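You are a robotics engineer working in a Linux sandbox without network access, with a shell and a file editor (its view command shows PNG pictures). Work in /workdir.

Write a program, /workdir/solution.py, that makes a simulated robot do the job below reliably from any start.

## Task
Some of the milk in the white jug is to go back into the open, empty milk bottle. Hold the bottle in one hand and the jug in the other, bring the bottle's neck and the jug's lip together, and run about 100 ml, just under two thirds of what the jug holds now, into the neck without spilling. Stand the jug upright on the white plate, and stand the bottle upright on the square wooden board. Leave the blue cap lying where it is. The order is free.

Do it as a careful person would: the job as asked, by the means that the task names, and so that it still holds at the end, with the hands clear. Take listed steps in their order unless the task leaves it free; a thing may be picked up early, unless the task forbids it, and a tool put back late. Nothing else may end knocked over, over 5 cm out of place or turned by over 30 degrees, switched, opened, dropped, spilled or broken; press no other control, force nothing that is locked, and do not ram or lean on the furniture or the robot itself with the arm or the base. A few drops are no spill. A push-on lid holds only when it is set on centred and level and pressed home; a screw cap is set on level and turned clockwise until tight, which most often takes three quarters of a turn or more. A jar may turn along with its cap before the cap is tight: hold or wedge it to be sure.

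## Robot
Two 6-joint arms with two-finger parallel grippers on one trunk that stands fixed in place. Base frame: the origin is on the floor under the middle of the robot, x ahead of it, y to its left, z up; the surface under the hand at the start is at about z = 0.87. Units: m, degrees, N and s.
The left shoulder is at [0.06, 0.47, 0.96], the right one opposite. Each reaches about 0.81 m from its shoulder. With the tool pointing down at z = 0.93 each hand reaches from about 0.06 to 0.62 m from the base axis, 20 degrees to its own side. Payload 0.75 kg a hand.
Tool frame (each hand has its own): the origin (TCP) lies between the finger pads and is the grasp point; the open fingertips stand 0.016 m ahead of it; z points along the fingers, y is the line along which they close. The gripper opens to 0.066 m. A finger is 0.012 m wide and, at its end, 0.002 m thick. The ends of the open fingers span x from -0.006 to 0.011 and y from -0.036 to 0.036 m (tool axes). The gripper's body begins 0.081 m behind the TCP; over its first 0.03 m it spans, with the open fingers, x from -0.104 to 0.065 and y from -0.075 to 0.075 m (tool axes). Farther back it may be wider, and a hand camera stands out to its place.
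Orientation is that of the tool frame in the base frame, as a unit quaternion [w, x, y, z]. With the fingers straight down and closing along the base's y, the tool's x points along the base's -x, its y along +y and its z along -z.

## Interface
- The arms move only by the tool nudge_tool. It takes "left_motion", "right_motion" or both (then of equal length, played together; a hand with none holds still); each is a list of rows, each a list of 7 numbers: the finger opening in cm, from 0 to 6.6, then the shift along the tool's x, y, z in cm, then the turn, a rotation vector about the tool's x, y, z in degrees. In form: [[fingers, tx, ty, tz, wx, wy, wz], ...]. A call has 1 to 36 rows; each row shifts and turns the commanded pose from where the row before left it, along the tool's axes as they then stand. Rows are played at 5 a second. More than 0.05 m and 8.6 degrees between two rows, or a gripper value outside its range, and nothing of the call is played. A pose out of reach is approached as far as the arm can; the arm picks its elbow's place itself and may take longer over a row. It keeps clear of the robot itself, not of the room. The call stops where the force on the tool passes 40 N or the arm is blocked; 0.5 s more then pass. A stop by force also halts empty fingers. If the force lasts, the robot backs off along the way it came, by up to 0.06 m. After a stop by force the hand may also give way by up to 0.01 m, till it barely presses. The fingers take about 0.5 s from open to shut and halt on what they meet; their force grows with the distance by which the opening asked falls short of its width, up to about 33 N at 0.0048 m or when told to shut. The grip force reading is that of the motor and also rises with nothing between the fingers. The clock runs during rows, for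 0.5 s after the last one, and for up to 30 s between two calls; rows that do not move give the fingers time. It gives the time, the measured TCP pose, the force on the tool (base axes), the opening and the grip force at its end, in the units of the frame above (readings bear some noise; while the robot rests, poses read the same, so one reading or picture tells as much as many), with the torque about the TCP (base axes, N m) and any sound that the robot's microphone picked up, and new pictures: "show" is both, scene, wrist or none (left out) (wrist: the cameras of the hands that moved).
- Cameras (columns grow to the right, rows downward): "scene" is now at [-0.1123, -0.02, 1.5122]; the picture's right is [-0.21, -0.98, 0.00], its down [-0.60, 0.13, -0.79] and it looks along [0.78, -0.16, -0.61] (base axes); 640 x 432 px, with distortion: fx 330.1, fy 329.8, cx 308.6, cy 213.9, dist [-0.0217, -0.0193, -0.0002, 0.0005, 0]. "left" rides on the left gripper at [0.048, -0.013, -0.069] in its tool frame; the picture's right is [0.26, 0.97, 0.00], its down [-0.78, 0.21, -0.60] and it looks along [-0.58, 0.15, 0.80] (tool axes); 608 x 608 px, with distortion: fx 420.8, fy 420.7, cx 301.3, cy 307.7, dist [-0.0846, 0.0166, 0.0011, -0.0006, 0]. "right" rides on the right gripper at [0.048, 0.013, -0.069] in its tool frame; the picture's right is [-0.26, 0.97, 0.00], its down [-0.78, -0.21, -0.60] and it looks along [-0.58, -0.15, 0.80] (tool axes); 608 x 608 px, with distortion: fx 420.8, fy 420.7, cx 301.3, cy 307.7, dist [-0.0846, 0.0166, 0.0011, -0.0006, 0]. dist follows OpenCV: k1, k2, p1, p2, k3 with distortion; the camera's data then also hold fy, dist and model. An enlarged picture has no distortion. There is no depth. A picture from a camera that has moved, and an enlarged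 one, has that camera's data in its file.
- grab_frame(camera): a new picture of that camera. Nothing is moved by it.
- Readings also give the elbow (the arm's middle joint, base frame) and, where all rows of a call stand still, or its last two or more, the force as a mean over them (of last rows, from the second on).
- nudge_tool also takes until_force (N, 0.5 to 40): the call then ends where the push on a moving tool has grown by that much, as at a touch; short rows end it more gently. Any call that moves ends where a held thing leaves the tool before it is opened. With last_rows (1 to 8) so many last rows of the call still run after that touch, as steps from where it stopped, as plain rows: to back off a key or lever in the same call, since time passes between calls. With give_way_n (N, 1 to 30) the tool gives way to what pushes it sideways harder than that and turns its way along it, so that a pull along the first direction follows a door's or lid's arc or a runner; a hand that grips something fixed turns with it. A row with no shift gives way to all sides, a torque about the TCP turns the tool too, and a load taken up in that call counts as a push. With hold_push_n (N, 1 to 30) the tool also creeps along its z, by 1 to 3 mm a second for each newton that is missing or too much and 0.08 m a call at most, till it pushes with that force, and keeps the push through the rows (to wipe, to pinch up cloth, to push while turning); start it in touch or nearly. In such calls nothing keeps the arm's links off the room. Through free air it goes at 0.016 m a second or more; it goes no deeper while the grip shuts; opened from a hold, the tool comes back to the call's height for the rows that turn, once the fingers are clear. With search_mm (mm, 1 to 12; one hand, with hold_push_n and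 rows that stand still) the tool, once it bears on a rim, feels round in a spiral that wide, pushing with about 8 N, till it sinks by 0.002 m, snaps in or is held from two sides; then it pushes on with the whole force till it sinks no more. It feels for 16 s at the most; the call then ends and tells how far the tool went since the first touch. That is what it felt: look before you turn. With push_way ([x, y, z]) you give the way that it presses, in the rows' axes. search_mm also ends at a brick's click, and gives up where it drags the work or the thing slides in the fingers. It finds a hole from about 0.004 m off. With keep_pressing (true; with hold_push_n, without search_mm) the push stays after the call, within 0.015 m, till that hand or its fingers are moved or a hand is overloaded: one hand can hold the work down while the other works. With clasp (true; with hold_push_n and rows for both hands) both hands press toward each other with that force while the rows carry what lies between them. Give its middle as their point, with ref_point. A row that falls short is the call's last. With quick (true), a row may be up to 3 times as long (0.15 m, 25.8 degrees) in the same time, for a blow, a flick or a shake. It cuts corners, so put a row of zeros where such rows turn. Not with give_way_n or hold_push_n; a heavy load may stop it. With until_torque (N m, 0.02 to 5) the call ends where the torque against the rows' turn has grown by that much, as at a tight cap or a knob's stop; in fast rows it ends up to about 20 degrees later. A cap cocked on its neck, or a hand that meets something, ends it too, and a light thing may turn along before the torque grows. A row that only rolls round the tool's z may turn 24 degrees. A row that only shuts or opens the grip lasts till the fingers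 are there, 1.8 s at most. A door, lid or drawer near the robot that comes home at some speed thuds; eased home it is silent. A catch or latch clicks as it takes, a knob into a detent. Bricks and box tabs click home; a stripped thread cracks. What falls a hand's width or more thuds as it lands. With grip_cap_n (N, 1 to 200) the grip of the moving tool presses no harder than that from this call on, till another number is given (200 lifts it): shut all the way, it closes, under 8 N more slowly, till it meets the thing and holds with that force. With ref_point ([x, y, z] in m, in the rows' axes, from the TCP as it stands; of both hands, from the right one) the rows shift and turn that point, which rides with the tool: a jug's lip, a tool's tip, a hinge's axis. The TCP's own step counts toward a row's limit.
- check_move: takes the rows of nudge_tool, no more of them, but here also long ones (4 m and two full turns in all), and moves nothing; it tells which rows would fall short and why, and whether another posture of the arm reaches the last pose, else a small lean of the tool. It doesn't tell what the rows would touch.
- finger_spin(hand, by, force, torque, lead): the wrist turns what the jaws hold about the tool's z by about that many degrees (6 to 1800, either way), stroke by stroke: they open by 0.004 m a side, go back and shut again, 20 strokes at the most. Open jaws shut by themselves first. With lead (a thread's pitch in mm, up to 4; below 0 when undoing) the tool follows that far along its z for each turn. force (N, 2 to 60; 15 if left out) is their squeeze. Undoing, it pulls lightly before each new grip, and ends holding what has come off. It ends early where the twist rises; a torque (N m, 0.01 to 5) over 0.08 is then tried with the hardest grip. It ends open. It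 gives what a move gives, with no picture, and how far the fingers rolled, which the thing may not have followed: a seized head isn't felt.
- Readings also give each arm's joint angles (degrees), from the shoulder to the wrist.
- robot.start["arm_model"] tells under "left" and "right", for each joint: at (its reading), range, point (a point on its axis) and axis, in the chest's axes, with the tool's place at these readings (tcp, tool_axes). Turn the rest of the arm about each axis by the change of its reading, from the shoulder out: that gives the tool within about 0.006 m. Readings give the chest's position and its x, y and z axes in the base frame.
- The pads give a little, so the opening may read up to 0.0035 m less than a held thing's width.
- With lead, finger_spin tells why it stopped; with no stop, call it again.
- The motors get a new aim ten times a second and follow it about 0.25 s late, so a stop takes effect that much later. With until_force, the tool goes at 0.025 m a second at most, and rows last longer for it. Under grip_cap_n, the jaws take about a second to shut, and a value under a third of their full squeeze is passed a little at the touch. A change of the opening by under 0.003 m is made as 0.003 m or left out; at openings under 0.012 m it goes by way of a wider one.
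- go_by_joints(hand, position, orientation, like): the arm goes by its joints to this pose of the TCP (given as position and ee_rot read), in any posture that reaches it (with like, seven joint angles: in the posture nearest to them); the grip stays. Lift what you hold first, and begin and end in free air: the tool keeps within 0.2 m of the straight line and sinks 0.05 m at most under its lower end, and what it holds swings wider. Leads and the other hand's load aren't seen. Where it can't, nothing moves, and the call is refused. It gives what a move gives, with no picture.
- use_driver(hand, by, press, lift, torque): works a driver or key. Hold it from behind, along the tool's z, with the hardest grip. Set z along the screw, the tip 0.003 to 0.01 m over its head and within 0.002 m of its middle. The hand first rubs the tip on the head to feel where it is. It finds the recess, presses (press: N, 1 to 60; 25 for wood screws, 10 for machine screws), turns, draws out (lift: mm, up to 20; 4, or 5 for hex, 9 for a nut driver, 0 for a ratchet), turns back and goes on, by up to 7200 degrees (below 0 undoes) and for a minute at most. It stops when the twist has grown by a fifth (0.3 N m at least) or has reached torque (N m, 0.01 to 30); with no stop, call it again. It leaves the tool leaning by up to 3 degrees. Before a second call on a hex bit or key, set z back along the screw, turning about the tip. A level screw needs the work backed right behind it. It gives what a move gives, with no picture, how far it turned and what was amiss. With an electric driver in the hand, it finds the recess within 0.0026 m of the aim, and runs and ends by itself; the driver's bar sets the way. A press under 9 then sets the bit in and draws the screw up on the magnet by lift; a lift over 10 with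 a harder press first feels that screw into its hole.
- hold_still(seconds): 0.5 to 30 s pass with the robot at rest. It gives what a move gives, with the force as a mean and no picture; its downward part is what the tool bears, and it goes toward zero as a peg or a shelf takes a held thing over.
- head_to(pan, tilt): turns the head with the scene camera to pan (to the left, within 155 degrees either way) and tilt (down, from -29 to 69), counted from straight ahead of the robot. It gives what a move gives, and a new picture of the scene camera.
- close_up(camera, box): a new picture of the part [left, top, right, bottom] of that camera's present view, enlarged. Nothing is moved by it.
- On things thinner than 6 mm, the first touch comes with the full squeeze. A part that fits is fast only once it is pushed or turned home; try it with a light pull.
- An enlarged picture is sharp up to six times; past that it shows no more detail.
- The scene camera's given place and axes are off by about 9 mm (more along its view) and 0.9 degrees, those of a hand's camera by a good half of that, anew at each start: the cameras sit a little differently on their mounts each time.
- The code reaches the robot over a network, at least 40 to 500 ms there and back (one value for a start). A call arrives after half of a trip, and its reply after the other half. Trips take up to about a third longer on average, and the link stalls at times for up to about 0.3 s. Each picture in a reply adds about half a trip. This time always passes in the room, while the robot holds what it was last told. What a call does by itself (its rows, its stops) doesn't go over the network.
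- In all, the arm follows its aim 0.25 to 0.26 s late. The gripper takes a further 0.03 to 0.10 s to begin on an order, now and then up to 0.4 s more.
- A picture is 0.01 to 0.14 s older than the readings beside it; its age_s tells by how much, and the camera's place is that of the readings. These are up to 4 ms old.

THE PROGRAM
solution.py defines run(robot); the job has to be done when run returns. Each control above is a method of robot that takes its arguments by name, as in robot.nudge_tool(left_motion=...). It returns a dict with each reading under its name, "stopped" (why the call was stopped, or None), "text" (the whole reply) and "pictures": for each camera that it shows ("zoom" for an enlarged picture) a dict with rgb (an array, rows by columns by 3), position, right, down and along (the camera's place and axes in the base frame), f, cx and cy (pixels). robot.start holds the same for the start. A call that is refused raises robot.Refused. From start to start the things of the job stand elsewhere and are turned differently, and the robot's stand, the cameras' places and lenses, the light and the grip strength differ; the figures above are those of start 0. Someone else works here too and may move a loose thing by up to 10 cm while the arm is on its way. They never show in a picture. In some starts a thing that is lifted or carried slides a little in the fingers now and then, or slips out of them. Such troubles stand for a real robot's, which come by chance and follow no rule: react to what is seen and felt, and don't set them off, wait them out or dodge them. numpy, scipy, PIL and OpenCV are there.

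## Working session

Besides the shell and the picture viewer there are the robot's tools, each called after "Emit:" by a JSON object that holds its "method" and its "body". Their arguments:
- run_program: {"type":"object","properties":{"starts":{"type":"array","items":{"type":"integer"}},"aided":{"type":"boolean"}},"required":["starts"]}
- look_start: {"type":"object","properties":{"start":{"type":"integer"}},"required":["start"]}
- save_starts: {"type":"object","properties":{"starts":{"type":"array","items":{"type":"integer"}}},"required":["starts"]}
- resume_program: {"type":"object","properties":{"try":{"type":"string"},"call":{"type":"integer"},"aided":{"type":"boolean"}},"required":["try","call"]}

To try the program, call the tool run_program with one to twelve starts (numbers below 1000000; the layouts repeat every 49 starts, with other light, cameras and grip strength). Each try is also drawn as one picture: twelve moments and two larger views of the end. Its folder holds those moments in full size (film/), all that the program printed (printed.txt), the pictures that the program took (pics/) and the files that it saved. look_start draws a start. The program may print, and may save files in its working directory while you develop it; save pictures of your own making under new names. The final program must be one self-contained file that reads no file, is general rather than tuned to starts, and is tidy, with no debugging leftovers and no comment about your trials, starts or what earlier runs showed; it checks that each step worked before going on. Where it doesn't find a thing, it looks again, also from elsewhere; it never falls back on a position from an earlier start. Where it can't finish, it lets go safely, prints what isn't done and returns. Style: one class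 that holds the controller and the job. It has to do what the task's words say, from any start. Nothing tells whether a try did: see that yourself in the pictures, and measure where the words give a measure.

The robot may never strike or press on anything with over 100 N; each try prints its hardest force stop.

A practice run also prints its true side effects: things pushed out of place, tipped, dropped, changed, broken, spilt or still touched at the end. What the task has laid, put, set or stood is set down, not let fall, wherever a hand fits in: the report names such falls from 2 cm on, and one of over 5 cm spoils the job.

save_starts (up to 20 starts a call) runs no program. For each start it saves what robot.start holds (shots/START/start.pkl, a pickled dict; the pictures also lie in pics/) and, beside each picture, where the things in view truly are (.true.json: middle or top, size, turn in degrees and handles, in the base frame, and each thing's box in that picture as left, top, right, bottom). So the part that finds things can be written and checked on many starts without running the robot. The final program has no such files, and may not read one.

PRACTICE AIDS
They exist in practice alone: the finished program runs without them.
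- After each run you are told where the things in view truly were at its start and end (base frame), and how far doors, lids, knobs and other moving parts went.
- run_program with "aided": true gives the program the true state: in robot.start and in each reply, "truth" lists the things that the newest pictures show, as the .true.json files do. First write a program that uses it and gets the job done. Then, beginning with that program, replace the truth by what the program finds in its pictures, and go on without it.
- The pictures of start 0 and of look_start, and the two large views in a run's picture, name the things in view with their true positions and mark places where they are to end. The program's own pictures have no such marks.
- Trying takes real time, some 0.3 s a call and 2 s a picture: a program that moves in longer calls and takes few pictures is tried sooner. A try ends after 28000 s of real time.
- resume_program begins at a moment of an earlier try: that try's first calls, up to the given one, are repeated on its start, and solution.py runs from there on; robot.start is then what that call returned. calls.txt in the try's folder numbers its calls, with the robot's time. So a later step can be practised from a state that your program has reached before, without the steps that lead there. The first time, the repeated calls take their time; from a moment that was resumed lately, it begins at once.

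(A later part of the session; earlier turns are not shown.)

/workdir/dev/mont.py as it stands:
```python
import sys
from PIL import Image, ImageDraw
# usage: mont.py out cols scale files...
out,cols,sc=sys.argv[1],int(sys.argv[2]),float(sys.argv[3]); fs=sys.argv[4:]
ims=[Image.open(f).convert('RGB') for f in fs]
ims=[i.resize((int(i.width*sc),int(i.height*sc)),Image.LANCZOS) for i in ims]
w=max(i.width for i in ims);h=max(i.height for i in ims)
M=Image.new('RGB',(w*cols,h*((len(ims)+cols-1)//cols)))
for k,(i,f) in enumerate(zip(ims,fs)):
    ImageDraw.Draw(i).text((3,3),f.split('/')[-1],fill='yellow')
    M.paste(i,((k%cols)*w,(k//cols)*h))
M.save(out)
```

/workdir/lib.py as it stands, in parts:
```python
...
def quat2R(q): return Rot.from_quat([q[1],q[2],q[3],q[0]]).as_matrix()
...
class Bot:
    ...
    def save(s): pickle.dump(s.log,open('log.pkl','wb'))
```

View /workdir/dev/v.png

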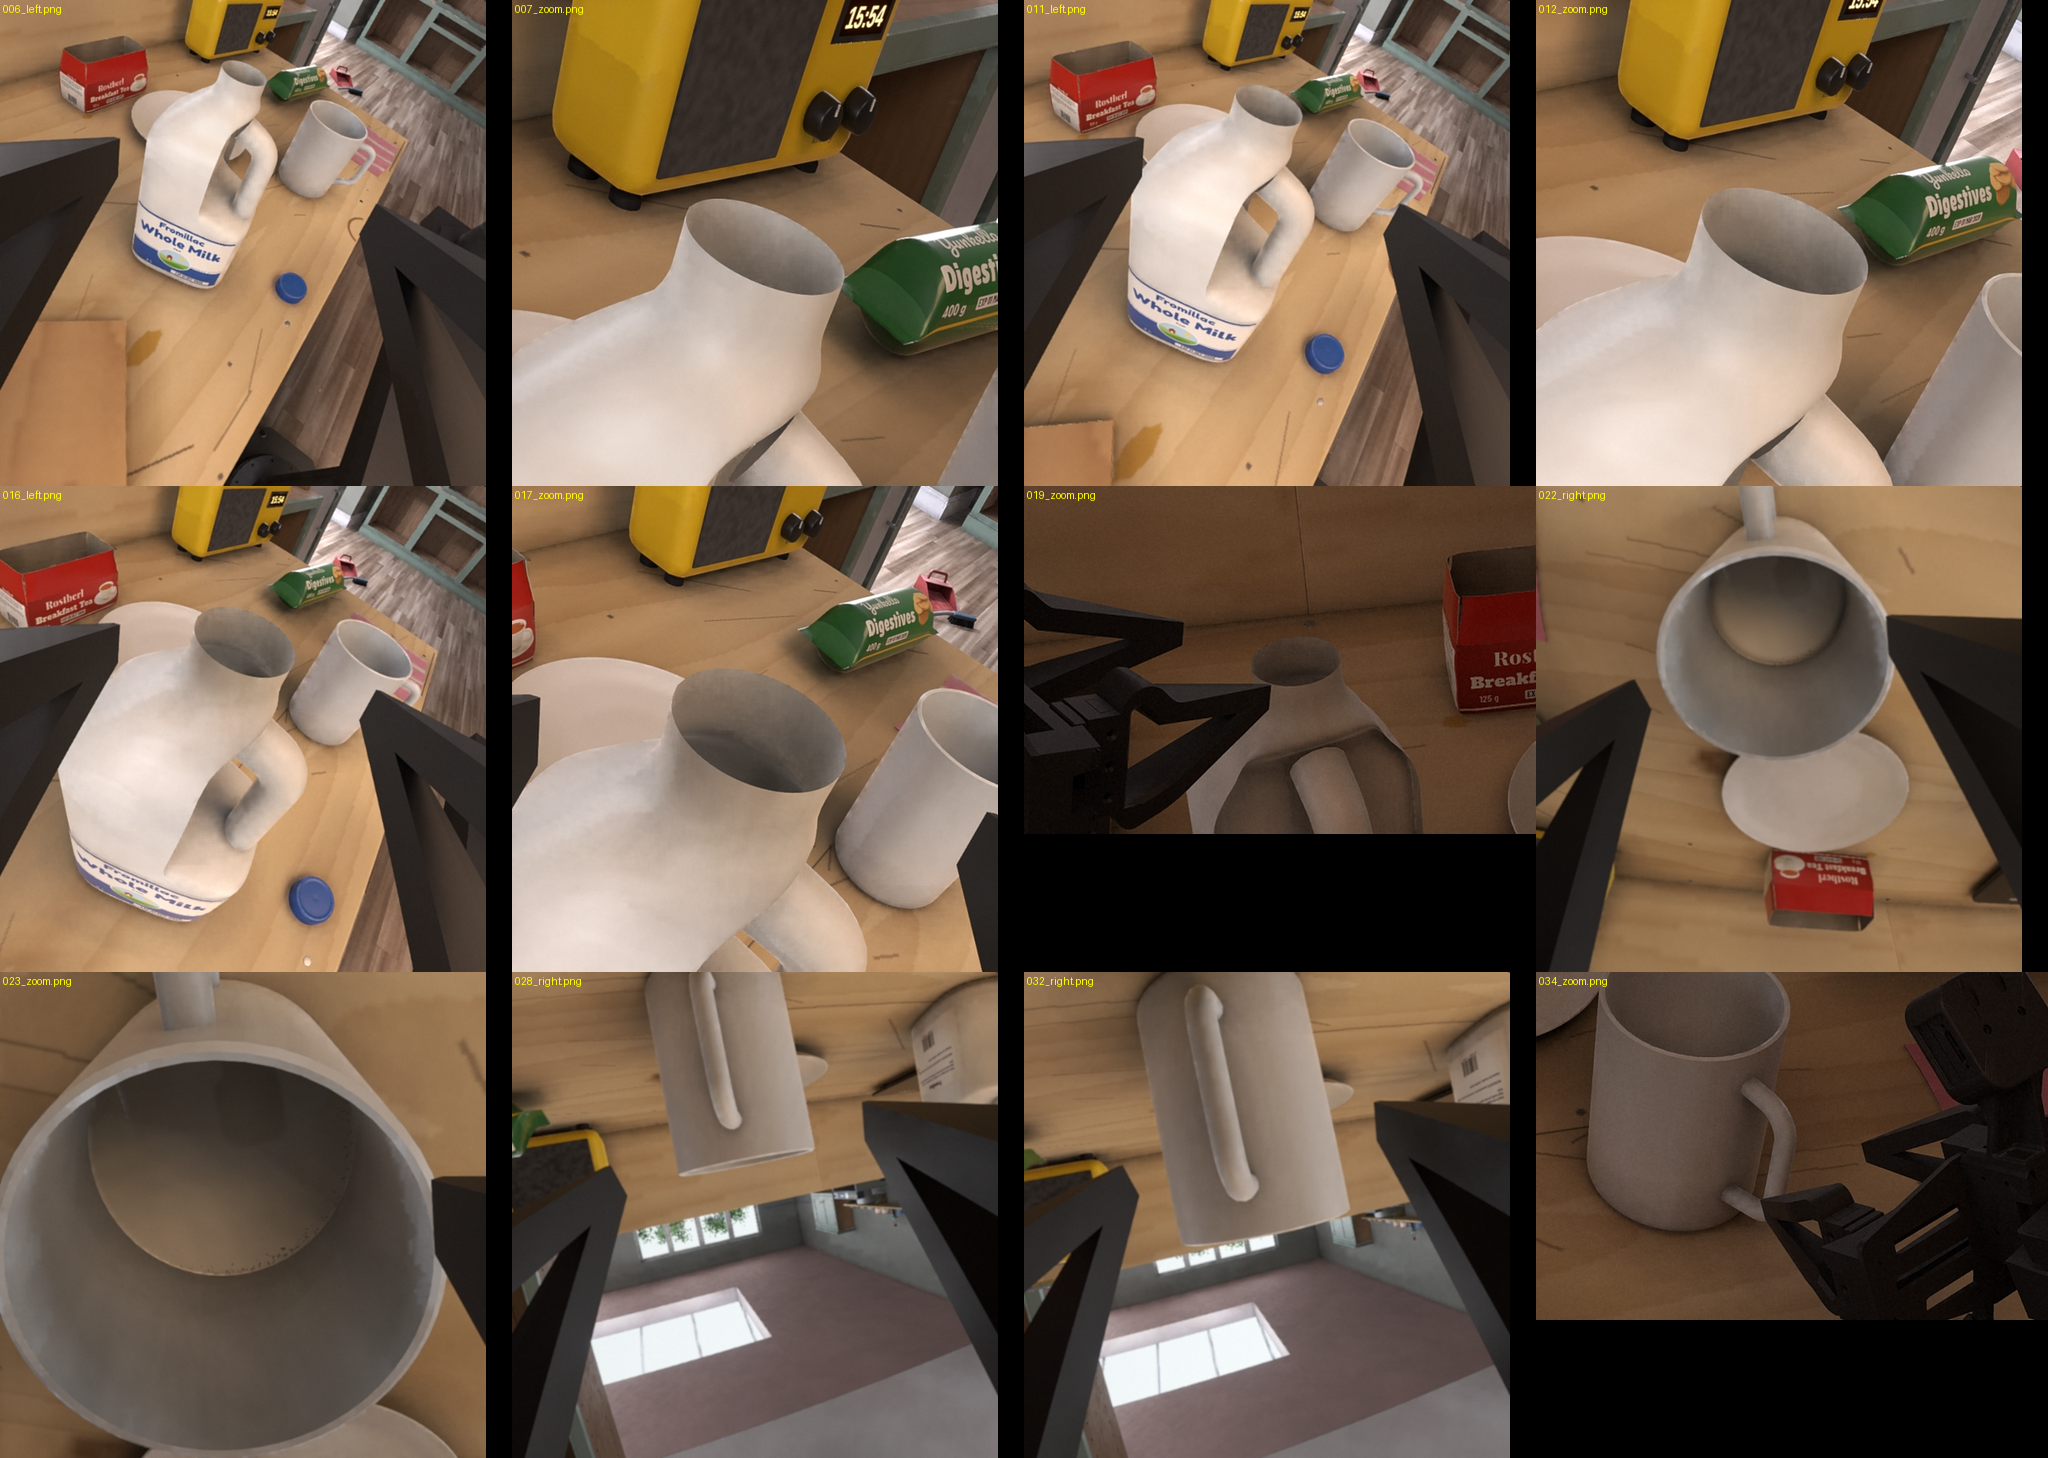

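```bash
cd /workdir; P=runs/006_start20/pics; python3 dev/mont.py dev/v.png 3 0.9 $P/000_scene.png $P/018_scene.png $P/033_scene.png $P/001_zoom.png $P/002_zoom.png runs/006_start20/film/11*.png; python3 -c "
from PIL import Image; import numpy as np
for f in ['000_scene','018_scene','033_scene']: a=np.array(Image.open('$P/'+f+'.png')); print(a.mean((0,1)))"
```

```text
[70.92188223 52.83471499 40.13004557]
[69.82610315 52.44408275 39.97914135]
[69.81432653 52.77246817 40.39393084]
```

View /workdir/dev/v.png

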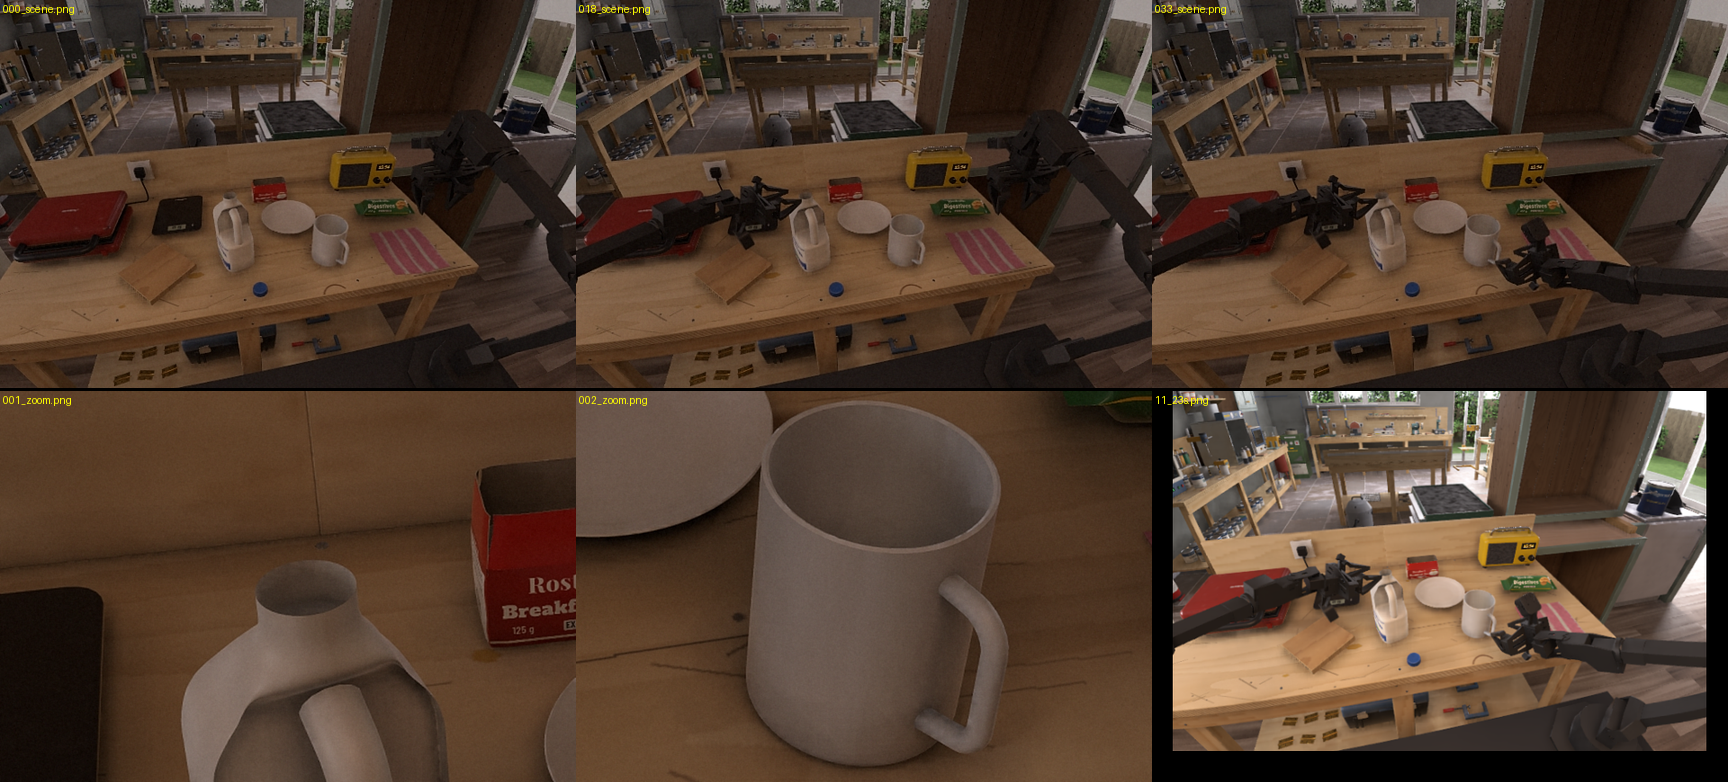

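```bash
cd /workdir; cat > vis.py <<'EOF'
import numpy as np, cv2
from scipy.spatial.transform import Rotation as Rot
from scipy.ndimage import gaussian_filter1d
Z=np.array([0,0,1.0])
def unit(v): v=np.asarray(v,float); return v/np.linalg.norm(v,axis=-1,keepdims=True)
def view(pic):
    v=dict(pic); v['R']=Rot.from_matrix(np.column_stack([pic['right'],pic['down'],pic['along']])).as_matrix()
    v['log']=np.log(pic['rgb'].astype(np.float32)+6); v['eye']=np.array(pic['position'],float); return v
def project(v,P):
    d=(np.asarray(P)-v['eye'])@v['R']; z=np.maximum(d[...,2],1e-3); x,y=d[...,0]/z,d[...,1]/z
    k=v.get('dist')
    if k is not None:
        r2=np.minimum(x*x+y*y,1.8); s=1+k[0]*r2+k[1]*r2**2
        x,y=x*s+2*k[2]*x*y+k[3]*(r2+2*x*x),y*s+k[2]*(r2+2*y*y)+2*k[3]*x*y
    return np.stack([v['cx']+v['f']*x,v['cy']+v.get('fy',v['f'])*y],-1)
def rays(v,uv):
    K=np.array([[v['f'],0,v['cx']],[0,v.get('fy',v['f']),v['cy']],[0,0,1]])
    k=v.get('dist'); xy=cv2.undistortPoints(np.asarray(uv,float).reshape(-1,1,2),K,np.zeros(5) if k is None else np.array(k))[:,0]
    return unit(np.c_[xy,np.ones(len(xy))]@v['R'].T)
def sample(img,uv):
    uv=uv.astype(np.float32); s=uv.shape[:-1]; uv=uv.reshape(s[0],-1,2)
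    return cv2.remap(img,uv[...,0],uv[...,1],cv2.INTER_LINEAR,borderMode=cv2.BORDER_REPLICATE).reshape(s+img.shape[2:])
def circle(r,z,a):
    return np.c_[r*np.cos(a),r*np.sin(a),np.full(len(a),z)],np.c_[-np.sin(a),np.cos(a),0*a]
def draw(v,curves,col=(0,255,0),img=None):
    img=v['rgb'].copy() if img is None else img
    for u in project(v,curves).reshape(-1,2):
        if np.abs(u).max()<5000: cv2.circle(img,tuple(int(round(a*8)) for a in u),6,col,-1,cv2.LINE_AA,3)
    return img
def profiles(v,P,T,w,blur=1.0,step=0.5):
    uv=project(v,P); t=unit(project(v,P+1e-4*T)-uv); n=np.c_[t[:,1],-t[:,0]]
    s=np.arange(-w,w+1e-6,step)
    I=np.mean([sample(v['log'],uv[:,None]+s[None,:,None]*n[:,None]+k*t[:,None]) for k in (-3,-2,-1,0,1,2,3)],0)
    g=gaussian_filter1d(I,blur/step,axis=1,order=1,mode='nearest')/step
    H,W=v['log'].shape[:2]; ok=(uv[:,0]>3)&(uv[:,0]<W-4)&(uv[:,1]>3)&(uv[:,1]<H-4)
    return uv,n,s,g,ok
def align(v,model,x0,sig,widths=(20,6,3),seed=0):
    "model(x, x_ref) -> P,T ; x_ref fixes which points are used"
    rng=np.random.default_rng(seed); x=np.array(x0,float); sig=np.array(sig,float)
    for w in widths:
        xr=x.copy(); P,T=model(x,xr); blur=max(1.0,w/12); step=blur/2
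        uv,n,s,g,ok=profiles(v,P,T,w,blur,step); m=np.linalg.norm(g,axis=2)*blur; m[~ok]=0
        Jm=np.column_stack([((project(v,model(x+e*sig*1e-3,xr)[0])-uv)*n).sum(1)*1e3 for e in np.eye(len(x))])
        off=(x-x0)/sig; sc=m/(m+0.03); sc[:,[0,-1]]=0
        if w>3:
            C=np.linalg.inv(np.eye(len(x))+Jm[ok].T@Jm[ok]/ok.sum()/(w/3)**2); mu=np.zeros(len(x))
            for it in range(10):
                d=rng.multivariate_normal(mu,C,2500); d[0]=mu
                idx=np.clip(np.rint((d@Jm.T-s[0])/step).astype(int),0,len(s)-1)
                S=sc[np.arange(len(P)),idx].sum(1)-0.5*((d+off)**2).sum(1)
                e=d[np.argsort(-S)[:50]]; mu=e[:10].mean(0); C=np.cov(e.T)*1.0+0.1*C
        else: mu=np.zeros(len(x))
        pk=(m[:,1:-1]>=m[:,:-2])&(m[:,1:-1]>m[:,2:]); den=np.minimum(m[:,:-2]-2*m[:,1:-1]+m[:,2:],-1e-9)
        at=s[1:-1]+step*0.5*(m[:,:-2]-m[:,2:])/den
        for it in range(6):
            W=pk*sc[:,1:-1]**2/(1+((at-(Jm@mu)[:,None])/blur)**2)**2; k=W.argmax(1); i=np.arange(len(P)); wt=W[i,k]; r=np.where(wt>0,at[i,k],0)
            A=Jm.T@(Jm*wt[:,None])/blur**2+np.eye(len(x)); mu=np.linalg.solve(A,Jm.T@(wt*r)/blur**2-off)
        x=x+mu*sig
    res=r-Jm@mu
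    return x,dict(score=wt[ok].mean(),res=res,wt=wt,ok=ok,sd=np.sqrt(np.diag(np.linalg.inv(A)))*sig)
def frame(x):
    return x[:3],Rot.from_rotvec([x[3],x[4],0]).as_matrix()
EOF
cat > dev/meas1.py <<'EOF'
import sys; sys.path.insert(0,'/workdir')
from vis import *; import pickle, json
from PIL import Image
np.set_printoptions(precision=4,suppress=True,linewidth=200)
def load(f):
    d=json.load(open(f+'.json')); d['rgb']=np.array(Image.open(f+'.png').convert('RGB')); return view(d)
def hd(y): return np.array([np.cos(np.radians(y)),np.sin(np.radians(y)),0])
if __name__=='__main__':
  out=[]
  for f,c,yaw in [('runs/006_start20/pics/002_zoom',[0.442,-0.303],-162),('runs/006_start20/pics/034_zoom',[0.442,-0.303],-162),('runs/005_start0/pics/002_zoom',[0.352,-0.271],56),('runs/005_start0/pics/005_right',[0.352,-0.271],56),('runs/006_start20/pics/022_right',[0.442,-0.303],-162),('runs/006_start20/pics/016_left',[0.442,-0.303],-162)]:
    v=load(f)
    def model(x,xr):
        p,R=frame(x); pr,Rr=frame(xr); e=Rr.T@(v['eye']-pr); a0=np.arctan2(e[1],e[0]); h=np.arccos(0.049/np.hypot(e[0],e[1]))
        ri,rb,zb=x[5:8]
        a=np.linspace(0,2*np.pi,80,endpoint=False); parts=[circle(0.049,0,a),circle(ri,0,a),circle(rb-0.001,zb,a0+np.linspace(-h+0.3,h-0.3,30))]
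        t=np.linspace(0.05,0.9,25)
        for sg in(-1,1): 
            r=0.049+(rb-0.049)*t; parts.append((np.c_[r*np.cos(a0+sg*h),r*np.sin(a0+sg*h),-0.13*t],np.tile(Z,(25,1))))
        return p+np.vstack([q[0] for q in parts])@R.T,np.vstack([q[1] for q in parts])@R.T
    p=np.r_[c,1.0]-0.0195*hd(yaw)
    x,info=align(v,model,np.r_[p,0,0,0.046,0.049,-0.128],[0.015]*3+[0.05]*2+[0.0005,0.001,0.001],widths=(80,30,10,5,3,3))
    print(f,x[:3]-p,np.degrees(x[3:5]),x[5:],info['score'])
    out.append(draw(v,model(x,x)[0]))
  M=np.zeros((2*608,3*640,3),np.uint8)
  for i,o in enumerate(out): M[(i//3)*608:(i//3)*608+o.shape[0],(i%3)*640:(i%3)*640+o.shape[1]]=o
  Image.fromarray(M).save('dev/v.png')
EOF
time python3 dev/meas1.py
```

```text
runs/006_start20/pics/002_zoom [0.0002 0.0007 0.0005] [0.1181 0.0537] [ 0.046   0.0472 -0.1254] 0.6880475016961718
runs/006_start20/pics/034_zoom [0.0004 0.0006 0.0006] [-0.048  -0.2878] [ 0.046   0.0473 -0.126 ] 0.6720750171849513
runs/005_start0/pics/002_zoom [0.0008 0.0091 0.0049] [-0.1943 -0.3923] [ 0.046   0.0474 -0.1257] 0.6963548724492825
runs/005_start0/pics/005_right [-0.0057  0.0118  0.0088] [ 3.4659 -0.3002] [ 0.0474  0.0471 -0.1279] 0.5278502764581025
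runs/006_start20/pics/022_right [-0.0119 -0.009   0.0091] [0.0756 1.9885] [ 0.0458  0.0471 -0.1284] 0.5289376474737372
runs/006_start20/pics/016_left [-0.0023  0.015  -0.005 ] [ 2.4878 -3.4284] [ 0.0477  0.0483 -0.1275] 0.525884268886801
real	0m2.139s
user	0m3.169s
sys	0m0.124s
```

View /workdir/dev/v.png

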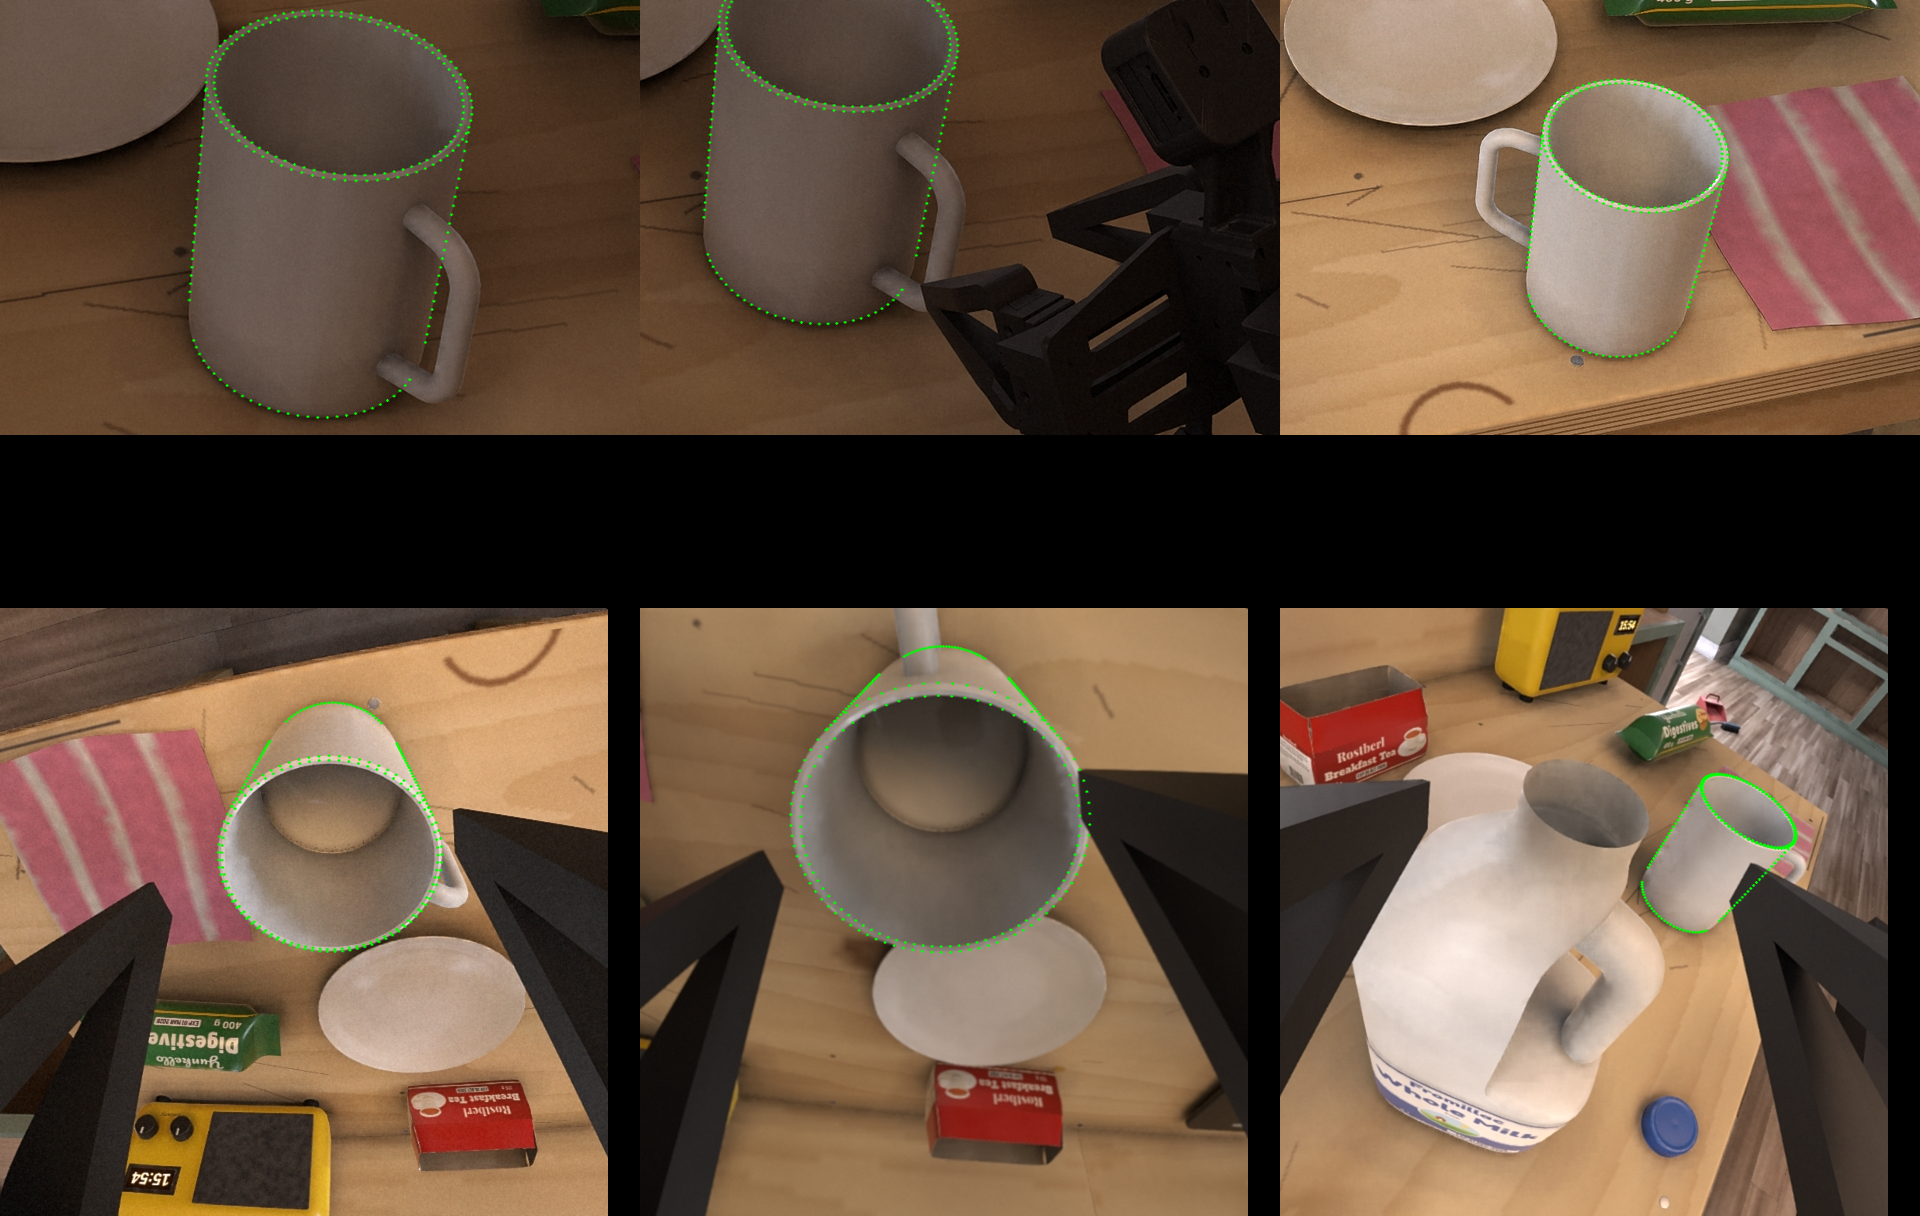

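```bash
cd /workdir; cat > dev/meas2.py <<'EOF'
import sys; sys.path.insert(0,'/workdir'); sys.path.insert(0,'/workdir/dev')
from meas1 import *
def rect(v,o,ex,ez,xr,zr,sc=4000):
    xs=np.arange(xr[0],xr[1],1/sc); zs=np.arange(zr[1],zr[0],-1/sc)
    P=o+xs[None,:,None]*ex+zs[:,None,None]*ez
    im=sample(v['rgb'],project(v,P)).copy()
    for x in np.arange(np.ceil(xr[0]*100),xr[1]*100):
        u=int((x/100-xr[0])*sc); im[::3,u]=(0,0,255); cv2.putText(im,'%d'%(x*10),(u,12),0,0.35,(255,255,0))
    for z in np.arange(np.ceil(zr[0]*100),zr[1]*100):
        u=min(int((zr[1]-z/100)*sc),len(zs)-1); im[u,::3]=(0,0,255); cv2.putText(im,'%d'%(z*10),(0,u),0,0.35,(255,255,0))
    return im
if __name__=='__main__':
  v=load('runs/005_start0/pics/002_zoom'); p=np.r_[0.352,-0.271,1.0]-0.0195*hd(56)+[0.0008,0.0091,0.0049]
  a=rect(v,p,hd(56),Z,(0.02,0.10),(-0.14,0.01))
  out=[a]
  for f in ['runs/006_start20/pics/001_zoom','runs/006_start20/pics/019_zoom','runs/005_start0/pics/001_zoom','runs/006_start20/pics/007_zoom','runs/006_start20/pics/012_zoom','runs/006_start20/pics/017_zoom','runs/006_start20/pics/016_left']:
    v=load(f); c,yaw,off=([0.508,-0.015],-164,[0.0002,0.0007,0.0005]) if '006' in f else ([0.485,-0.002],132,[0.0008,0.0091,0.0049])
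    scene=v['eye'][2]>1.4
    def model(x,xr):
        p,R=frame(x); P,T=circle(x[5],0,np.linspace(0,2*np.pi,80,endpoint=False)); return p+P@R.T,T@R.T
    p=np.r_[c,1.113]+0.018*hd(yaw)+(off if scene else 0)
    x,info=align(v,model,np.r_[p,0,0,0.018],[0.01,0.01,0.0001,0.01,0.01,0.002] if scene else [0.01]*3+[0.05]*2+[1e-6],widths=(80,30,10,5,3,3))
    d=x[:3]-p; print(f,d@hd(yaw),d@hd(yaw+90),d[2],np.degrees(x[3:5]),x[5:],info['score'])
    if f.endswith('016_left') or f.endswith('012_zoom'):
        R=frame(x)[1]; out.append(rect(v,x[:3],R@hd(yaw),R@Z,(-0.09,0.06),(-0.14,0.01)))
  Image.fromarray(np.hstack(out)).save('dev/v.png')
EOF
time python3 dev/meas2.py
```

```text
runs/006_start20/pics/001_zoom -0.009595374080171117 0.0036212508301955246 1.4744166858537966e-06 [0.1893 0.0677] [0.0174] 0.6810228584549336
runs/006_start20/pics/019_zoom -0.00960291841353047 0.003630211942353678 1.4714902321077972e-06 [0.1243 0.0351] [0.0174] 0.6248068784235254
runs/005_start0/pics/001_zoom -0.013510504441232252 0.01349128772550095 -3.102751953143468e-07 [ 0.0783 -0.0214] [0.0175] 0.7313882130909806
runs/006_start20/pics/007_zoom 0.004252340629322531 -0.005228118900166066 -0.003082514100390732 [-0.9529 -2.6172] [0.018] 0.1941850331915556
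runs/006_start20/pics/012_zoom -0.015189036299203646 -0.005366288445584368 0.001757073667178366 [ 0.5077 -0.3818] [0.018] 0.2762598656200682
runs/006_start20/pics/017_zoom -0.016889492646547922 -0.007584816332893976 0.0033600776065239035 [ 2.456  -3.6325] [0.018] 0.6229817815480274
runs/006_start20/pics/016_left -0.017109763746514624 -0.007186433320932542 0.002994504511328877 [ 2.3974 -3.5734] [0.018] 0.5996877135349877
real	0m1.099s
user	0m1.834s
sys	0m0.052s
```

View /workdir/dev/v.png

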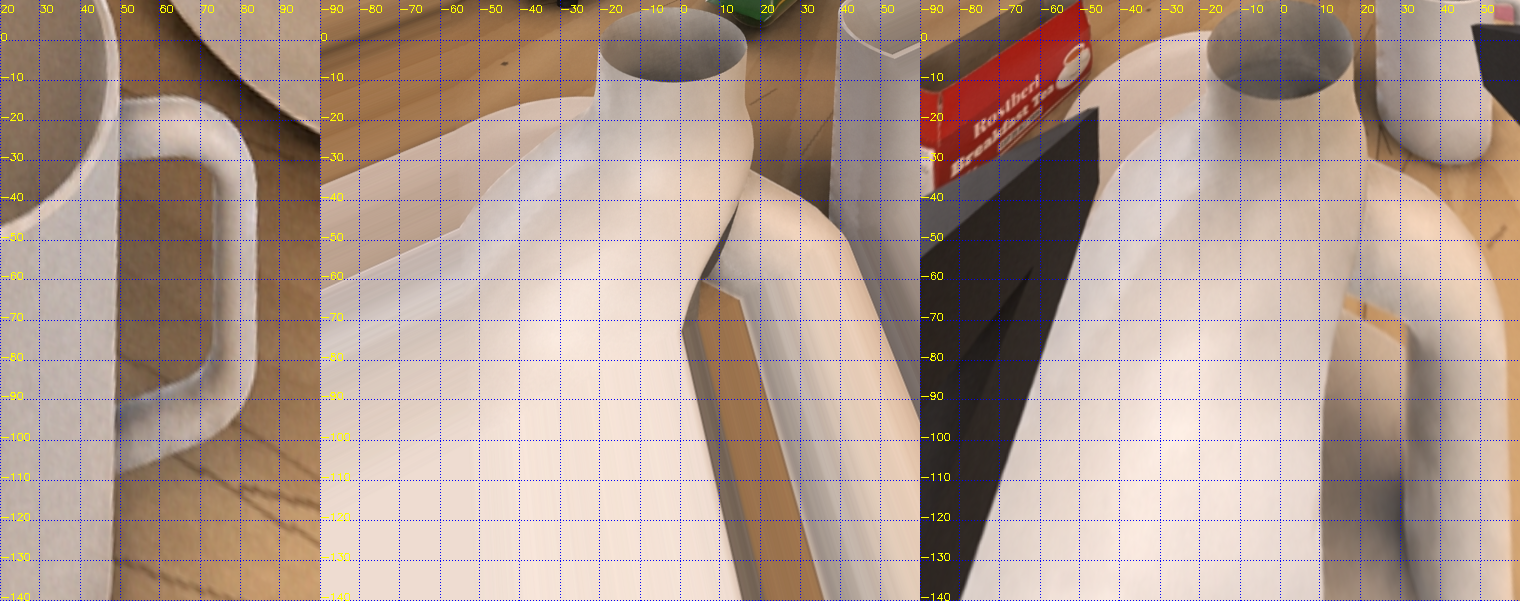

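```bash
cd /workdir; cat > dev/fing.py <<'EOF'
import sys; sys.path.insert(0,'/workdir'); sys.path.insert(0,'/workdir/dev')
from meas1 import *; from lib import quat2R
from scipy.optimize import least_squares
def fingers(g,w):
    P=[];T=[]
    xa,xc,z,ya,aA,bA,aC,yc=g
    for s in(-1,1):
        a=np.array([xa,s*(w/2+ya),z]); c=np.array([xc,s*(w/2+yc),z])
        for o,d,t in((a,np.array([aA,s*bA,-1]),np.linspace(0.0015,0.02,14)),(np.array([xa,s*(w/2+yc),z]),c-np.array([xa,s*(w/2+yc),z]),np.linspace(0.15,0.85,10)),(c,np.array([aC,0,-1]),np.linspace(0.0015,0.03,14))):
            P.append(o+t[:,None]*d);T.append(np.tile(unit(d),(len(t),1)))
    return np.vstack(P),np.vstack(T)
V=[]
for s in range(49):
    d=pickle.load(open(f'shots/{s}/start.pkl','rb'))
    for h in('left','right'):
        v=view(d['pictures'][h]); p=np.array(d[h+'_position']); R=quat2R(d[h+'_ee_rot'])
        v['eye']=R.T@(v['eye']-p); v['R']=R.T@v['R']; V.append((s,h,v,d[h+'_width']))
        if s<3: print(h,v['eye'],v['R'].T.ravel(),v['f'],v['cx'],v['cy'])
g=np.array([0.006,-0.006,0.016,0.002,0.3,0.4,-0.4,0.0])
def mv(v,x,P,T):
    Q=Rot.from_rotvec(x[3:]).as_matrix(); return (P-v['eye']-x[:3])@Q+v['eye'],T@Q
sig=np.array([0.003]*3+[0.005]*3)
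X=[np.zeros(6) for _ in V]
for it in range(4):
    obs=[]
    for i,(s,h,v,w) in enumerate(V):
        x,info=align(v,lambda x,xr:mv(v,x,*fingers(g,w)),np.zeros(6),sig,widths=(50,15,5,3)); X[i]=x
        P,T=mv(v,x,*fingers(g,w)); uv,n,ss,gr,ok=profiles(v,P,T,12,1.2,0.5); m=np.linalg.norm(gr,axis=2); k=m.argmax(1)
        obs.append((uv+ss[k][:,None]*n,n,info['score']))
    # Gauss-Newton on g with poses eliminated
    A=np.diag(1/np.array([.002,.002,.002,.002,.5,.5,.5,.002])**2)*1e-2;b=np.zeros(8)
    for (s,h,v,w),x,(o,n,sc) in zip(V,X,obs):
        f=lambda g_,x_:((project(v,mv(v,x_,*fingers(g_,w))[0])-o)*n).sum(1)
        r=f(g,x); wt=1/(1+(r/1.5)**2)**1.0
        Jg=np.column_stack([(f(g+1e-6*e,x)-r)/1e-6 for e in np.eye(8)]); Jx=np.column_stack([(f(g,x+1e-6*e)-r)/1e-6 for e in np.eye(6)])
        Axx=Jx.T@(Jx*wt[:,None])+np.diag(1/sig**2); Agx=Jg.T@(Jx*wt[:,None]); bx=Jx.T@(wt*r)+x/sig**2
        A+=Jg.T@(Jg*wt[:,None])-Agx@np.linalg.solve(Axx,Agx.T); b+=Jg.T@(wt*r)-Agx@np.linalg.solve(Axx,bx)
    g=g-np.linalg.solve(A,b); X_=np.array(X)
    print(g,'score',np.percentile([o[2] for o in obs],[0,10,50]),'mean',X_.mean(0),'sd',X_.std(0))
sc=[o[2] for o in obs]; idx=list(np.argsort(sc)[:4])+[0,1]
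M=np.hstack([draw(V[i][2],mv(V[i][2],X[i],*fingers(g,V[i][3]))[0])[100:450] for i in idx]); M=np.vstack([M[:,:608*3],M[:,608*3:]])
Image.fromarray(M).save('dev/v.png')
EOF
time python3 dev/fing.py
```

```text
left [ 0.0478 -0.0122 -0.0685] [ 0.254   0.9672  0.0002 -0.7766  0.2041 -0.5961 -0.5766  0.1512  0.8029] 420.8 301.3 307.7
right [ 0.0474  0.0125 -0.0697] [-0.2566  0.9665 -0.0014 -0.775  -0.2066 -0.5973 -0.5776 -0.1522  0.802 ] 420.8 301.3 307.7
left [ 0.0483 -0.0127 -0.0685] [ 0.2552  0.9669  0.001  -0.7761  0.2055 -0.5962 -0.5767  0.1514  0.8028] 420.8 301.3 307.7
right [ 0.048   0.0126 -0.0696] [-0.2562  0.9666 -0.0001 -0.776  -0.2057 -0.5963 -0.5764 -0.1527  0.8028] 420.8 301.3 307.7
left [ 0.0476 -0.0132 -0.0684] [ 0.256   0.9667 -0.0004 -0.7769  0.2055 -0.5951 -0.5752  0.1527  0.8037] 420.8 301.3 307.7
right [ 0.0473  0.0124 -0.0699] [-0.2563  0.9666  0.0003 -0.7759 -0.2055 -0.5964 -0.5764 -0.1531  0.8027] 420.8 301.3 307.7
[ 0.0144  0.0045  0.0033 -0.0052  0.2374  0.36   -0.4509 -0.0052] score [0.137  0.2069 0.2875] mean [-0.0006 -0.0002 -0.0006  0.     -0.0009  0.    ] sd [0.0033 0.0032 0.0034 0.0014 0.0008 0.0018]
[ 0.0172  0.0096 -0.0019 -0.0078  0.2191  0.3923 -0.5233 -0.0072] score [0.1968 0.3758 0.5348] mean [ 0.     -0.0002  0.     -0.0005 -0.0025  0.0008] sd [0.0033 0.0035 0.0034 0.0031 0.002  0.005 ]
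[ 0.0183  0.0113 -0.0043 -0.0085  0.2174  0.398  -0.5337 -0.008 ] score [0.1034 0.3504 0.5632] mean [-0.0002  0.0001  0.0005 -0.0003 -0.0004  0.0002] sd [0.003  0.0036 0.0034 0.0033 0.002  0.0057]
[ 0.0187  0.0121 -0.0053 -0.0087  0.2167  0.3977 -0.5412 -0.0083] score [0.1172 0.3435 0.5556] mean [-0.      0.      0.0003 -0.0004 -0.0007  0.0004] sd [0.0028 0.0037 0.0037 0.003  0.0021 0.0052]
real	0m18.701s
user	0m35.520s
sys	0m0.307s
```

View /workdir/dev/v.png

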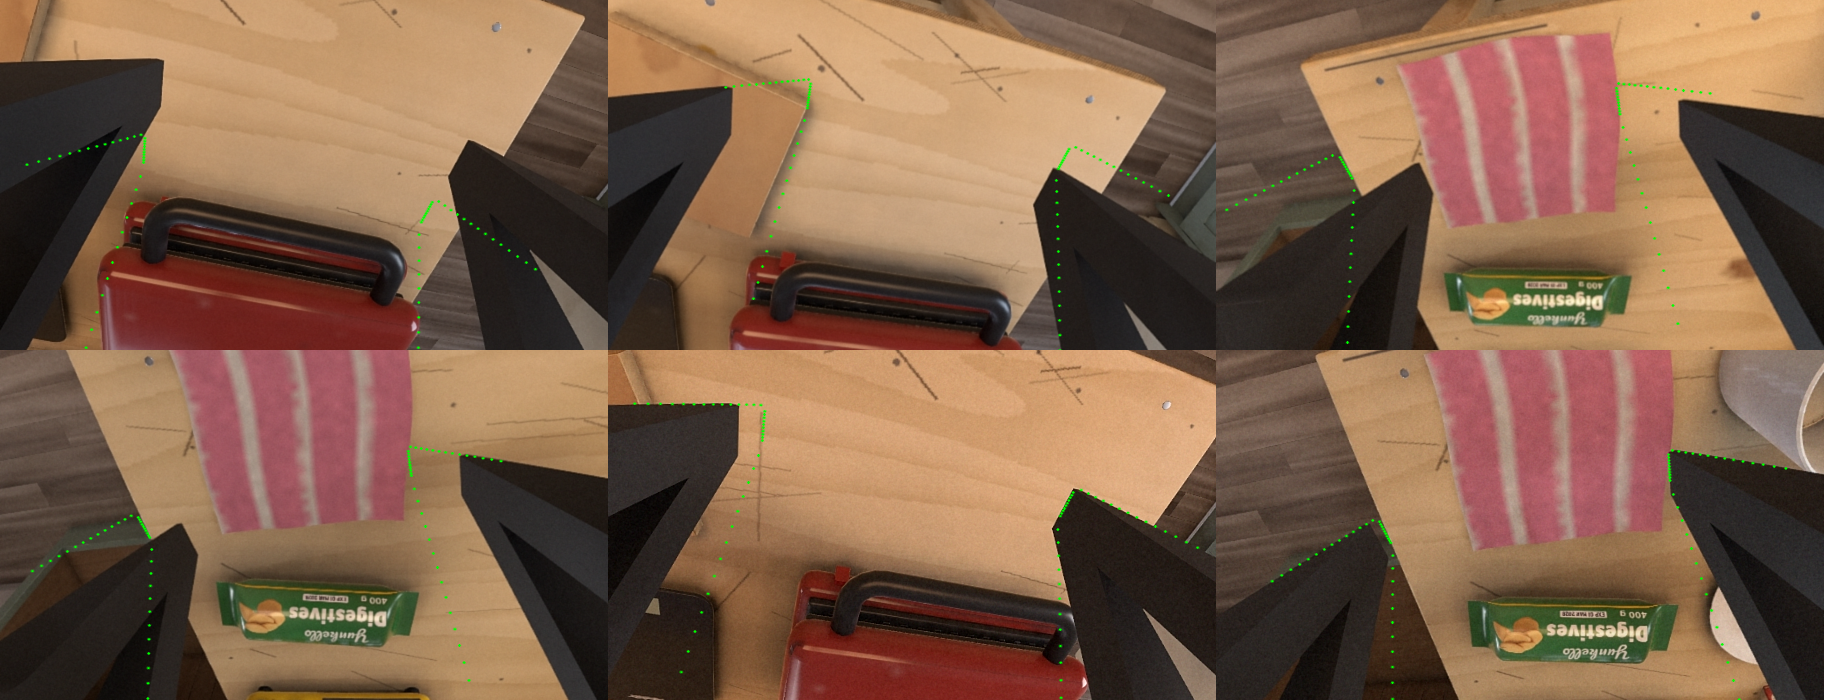

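```bash
cd /workdir; cat > dev/fing2.py <<'EOF'
import sys; sys.path.insert(0,'/workdir'); sys.path.insert(0,'/workdir/dev')
from meas1 import *; from lib import quat2R
from scipy.optimize import least_squares
V=[]
for s in range(49):
    d=pickle.load(open(f'shots/{s}/start.pkl','rb'))
    for h in('left','right'):
        v=view(d['pictures'][h]); p=np.array(d[h+'_position']); R=quat2R(d[h+'_ee_rot'])
        v['eye']=R.T@(v['eye']-p); v['R']=R.T@v['R']; V.append((s,h,v,d[h+'_width']))
for h in('left','right'):
    E=np.array([v['eye'] for s,hh,v,w in V if hh==h]); Rm=Rot.from_matrix([v['R'] for s,hh,v,w in V if hh==h]).mean().as_matrix()
    print(h,E.mean(0),E.std(0),Rm.T.ravel())
    for s,hh,v,w in V:
        if hh==h: v['eye']=E.mean(0); v['R']=Rm
print(set((v['f'],v['cx'],v['cy'],tuple(v['dist'])) for s,h,v,w in V))
v=V[1][2]
def plane(a,b): r=rays(v,[a,b]); return unit(np.cross(r[0],r[1]))
M=np.array([1,-1,1])
for nm,a,b,c,d in (('C',(455,245),(608,545),(172,310),(118,608)),('A',(462,201),(608,224),(150,275),(0,368))):
    t=np.cross(plane(a,b),plane(c,d)*M); print(nm,t/-t[2])
def fingers(g,w):
    P=[];T=[]
    xa,xc,z,ya,aA,bA,aC,bC=g
    for s in(-1,1):
        a=np.array([xa,s*(w/2+ya),z]); b=np.array([xa,s*w/2,z]); c=np.array([xc,s*w/2,z])
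        for o,d,t,k in((a,np.array([aA,s*bA,-1]),np.linspace(0.0015,0.02,14),-1),(b,c-b,np.linspace(0.15,0.85,10),1),(c,np.array([aC,s*bC,-1]),np.linspace(0.0015,0.03,14),1)):
            P.append(o+t[:,None]*d);T.append(np.tile(unit(d)*k*s,(len(t),1)))
    return np.vstack(P),np.vstack(T)
t=np.cross(plane((455,245),(608,545)),plane((172,310),(118,608))*M);t=t/-t[2]
g=np.array([0.006,-0.006,0.016,0.002,0.25,0.4,t[0],t[1]])
def mv(v,x,P,T):
    Q=Rot.from_rotvec(x[3:]).as_matrix(); return (P-v['eye']-x[:3])@Q+v['eye'],T@Q
sig=np.array([0.003]*3+[0.005]*3)
for s,h,v,w in V: v['log']=np.minimum(v['log'],np.log(np.percentile(v['rgb'],60)*0.6)).astype(np.float32)
X=[np.zeros(6) for _ in V]
for it in range(4):
    obs=[]
    for i,(s,h,v,w) in enumerate(V):
        x,info=align(v,lambda x,xr:mv(v,x,*fingers(g,w)),np.zeros(6),sig,widths=(70,25,8,3)); X[i]=x
        P,T=mv(v,x,*fingers(g,w)); uv,n,ss,gr,ok=profiles(v,P,T,8,1.2,0.25); m=np.linalg.norm(gr,axis=2); k=m.argmax(1)
        obs.append((uv+ss[k][:,None]*n,n,info['score']))
    A=np.diag(1/np.array([.002,.002,.002,.002,.5,.5,.5,.5])**2)*1e-2;b=np.zeros(8)
    for (s,h,v,w),x,(o,n,sc) in zip(V,X,obs):
        if sc<np.percentile([o[2] for o in obs],15): continue
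        f=lambda g_,x_:((project(v,mv(v,x_,*fingers(g_,w))[0])-o)*n).sum(1)
        r=f(g,x); wt=1/(1+(r/1.5)**2)**1.0
        Jg=np.column_stack([(f(g+1e-6*e,x)-r)/1e-6 for e in np.eye(8)]); Jx=np.column_stack([(f(g,x+1e-6*e)-r)/1e-6 for e in np.eye(6)])
        Axx=Jx.T@(Jx*wt[:,None])+np.diag(1/sig**2); Agx=Jg.T@(Jx*wt[:,None]); bx=Jx.T@(wt*r)+x/sig**2
        A+=Jg.T@(Jg*wt[:,None])-Agx@np.linalg.solve(Axx,Agx.T); b+=Jg.T@(wt*r)-Agx@np.linalg.solve(Axx,bx)
    g=g-np.linalg.solve(A,b); X_=np.array(X)
    print(g,'score',np.percentile([o[2] for o in obs],[0,10,50]),'mean',X_.mean(0),'sd',X_.std(0))
sc=[o[2] for o in obs]; idx=list(np.argsort(sc)[:4])+[0,1]
M=np.hstack([draw(V[i][2],mv(V[i][2],X[i],*fingers(g,V[i][3]))[0])[100:450] for i in idx]); M=np.vstack([M[:,:608*3],M[:,608*3:]])
Image.fromarray(M).save('dev/v.png')
EOF
time python3 dev/fing2.py
```

```text
left [ 0.0478 -0.0126 -0.0685] [0.0005 0.0005 0.0002] [ 0.2561  0.9667  0.0001 -0.7756  0.2055 -0.5968 -0.5769  0.1527  0.8024]
right [ 0.0478  0.0126 -0.0698] [0.0002 0.0002 0.0002] [-0.2558  0.9667 -0.0001 -0.7756 -0.2053 -0.5969 -0.5771 -0.1526  0.8023]
{(420.8, 301.3, 307.7, (np.float64(-0.0846), np.float64(0.0166), np.float64(0.0011), np.float64(-0.0006), np.float64(0.0)))}
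C [-0.3743  0.1061 -1.    ]
A [ 0.2013  0.4322 -1.    ]
[ 0.0084 -0.0029  0.0144  0.0008  0.2264  0.373  -0.3993  0.1128] score [0.171  0.2722 0.3877] mean [-0.0025 -0.0001  0.0029 -0.0004 -0.0025  0.0001] sd [0.0034 0.0036 0.0037 0.002  0.0012 0.0034]
[ 0.008  -0.0017  0.0152  0.0024  0.2154  0.4009 -0.3719  0.1018] score [0.3241 0.4508 0.5169] mean [-0.0011  0.0001  0.0011 -0.0001 -0.0002 -0.0002] sd [0.004  0.0036 0.0044 0.0028 0.0019 0.0057]
[ 0.0087 -0.0009  0.0148  0.0024  0.2155  0.3975 -0.3573  0.0954] score [0.2605 0.5841 0.7003] mean [-0.0005  0.0002  0.0003 -0.0009  0.0003  0.0003] sd [0.0042 0.0036 0.0045 0.003  0.0019 0.0048]
[ 0.0086 -0.001   0.0149  0.0025  0.2153  0.398  -0.3577  0.0957] score [0.2616 0.6014 0.7251] mean [ 0.0002  0.0002 -0.0003 -0.001   0.0001  0.0004] sd [0.0042 0.0036 0.0046 0.0031 0.0021 0.0049]
real	0m19.484s
user	0m36.821s
sys	0m0.327s
```

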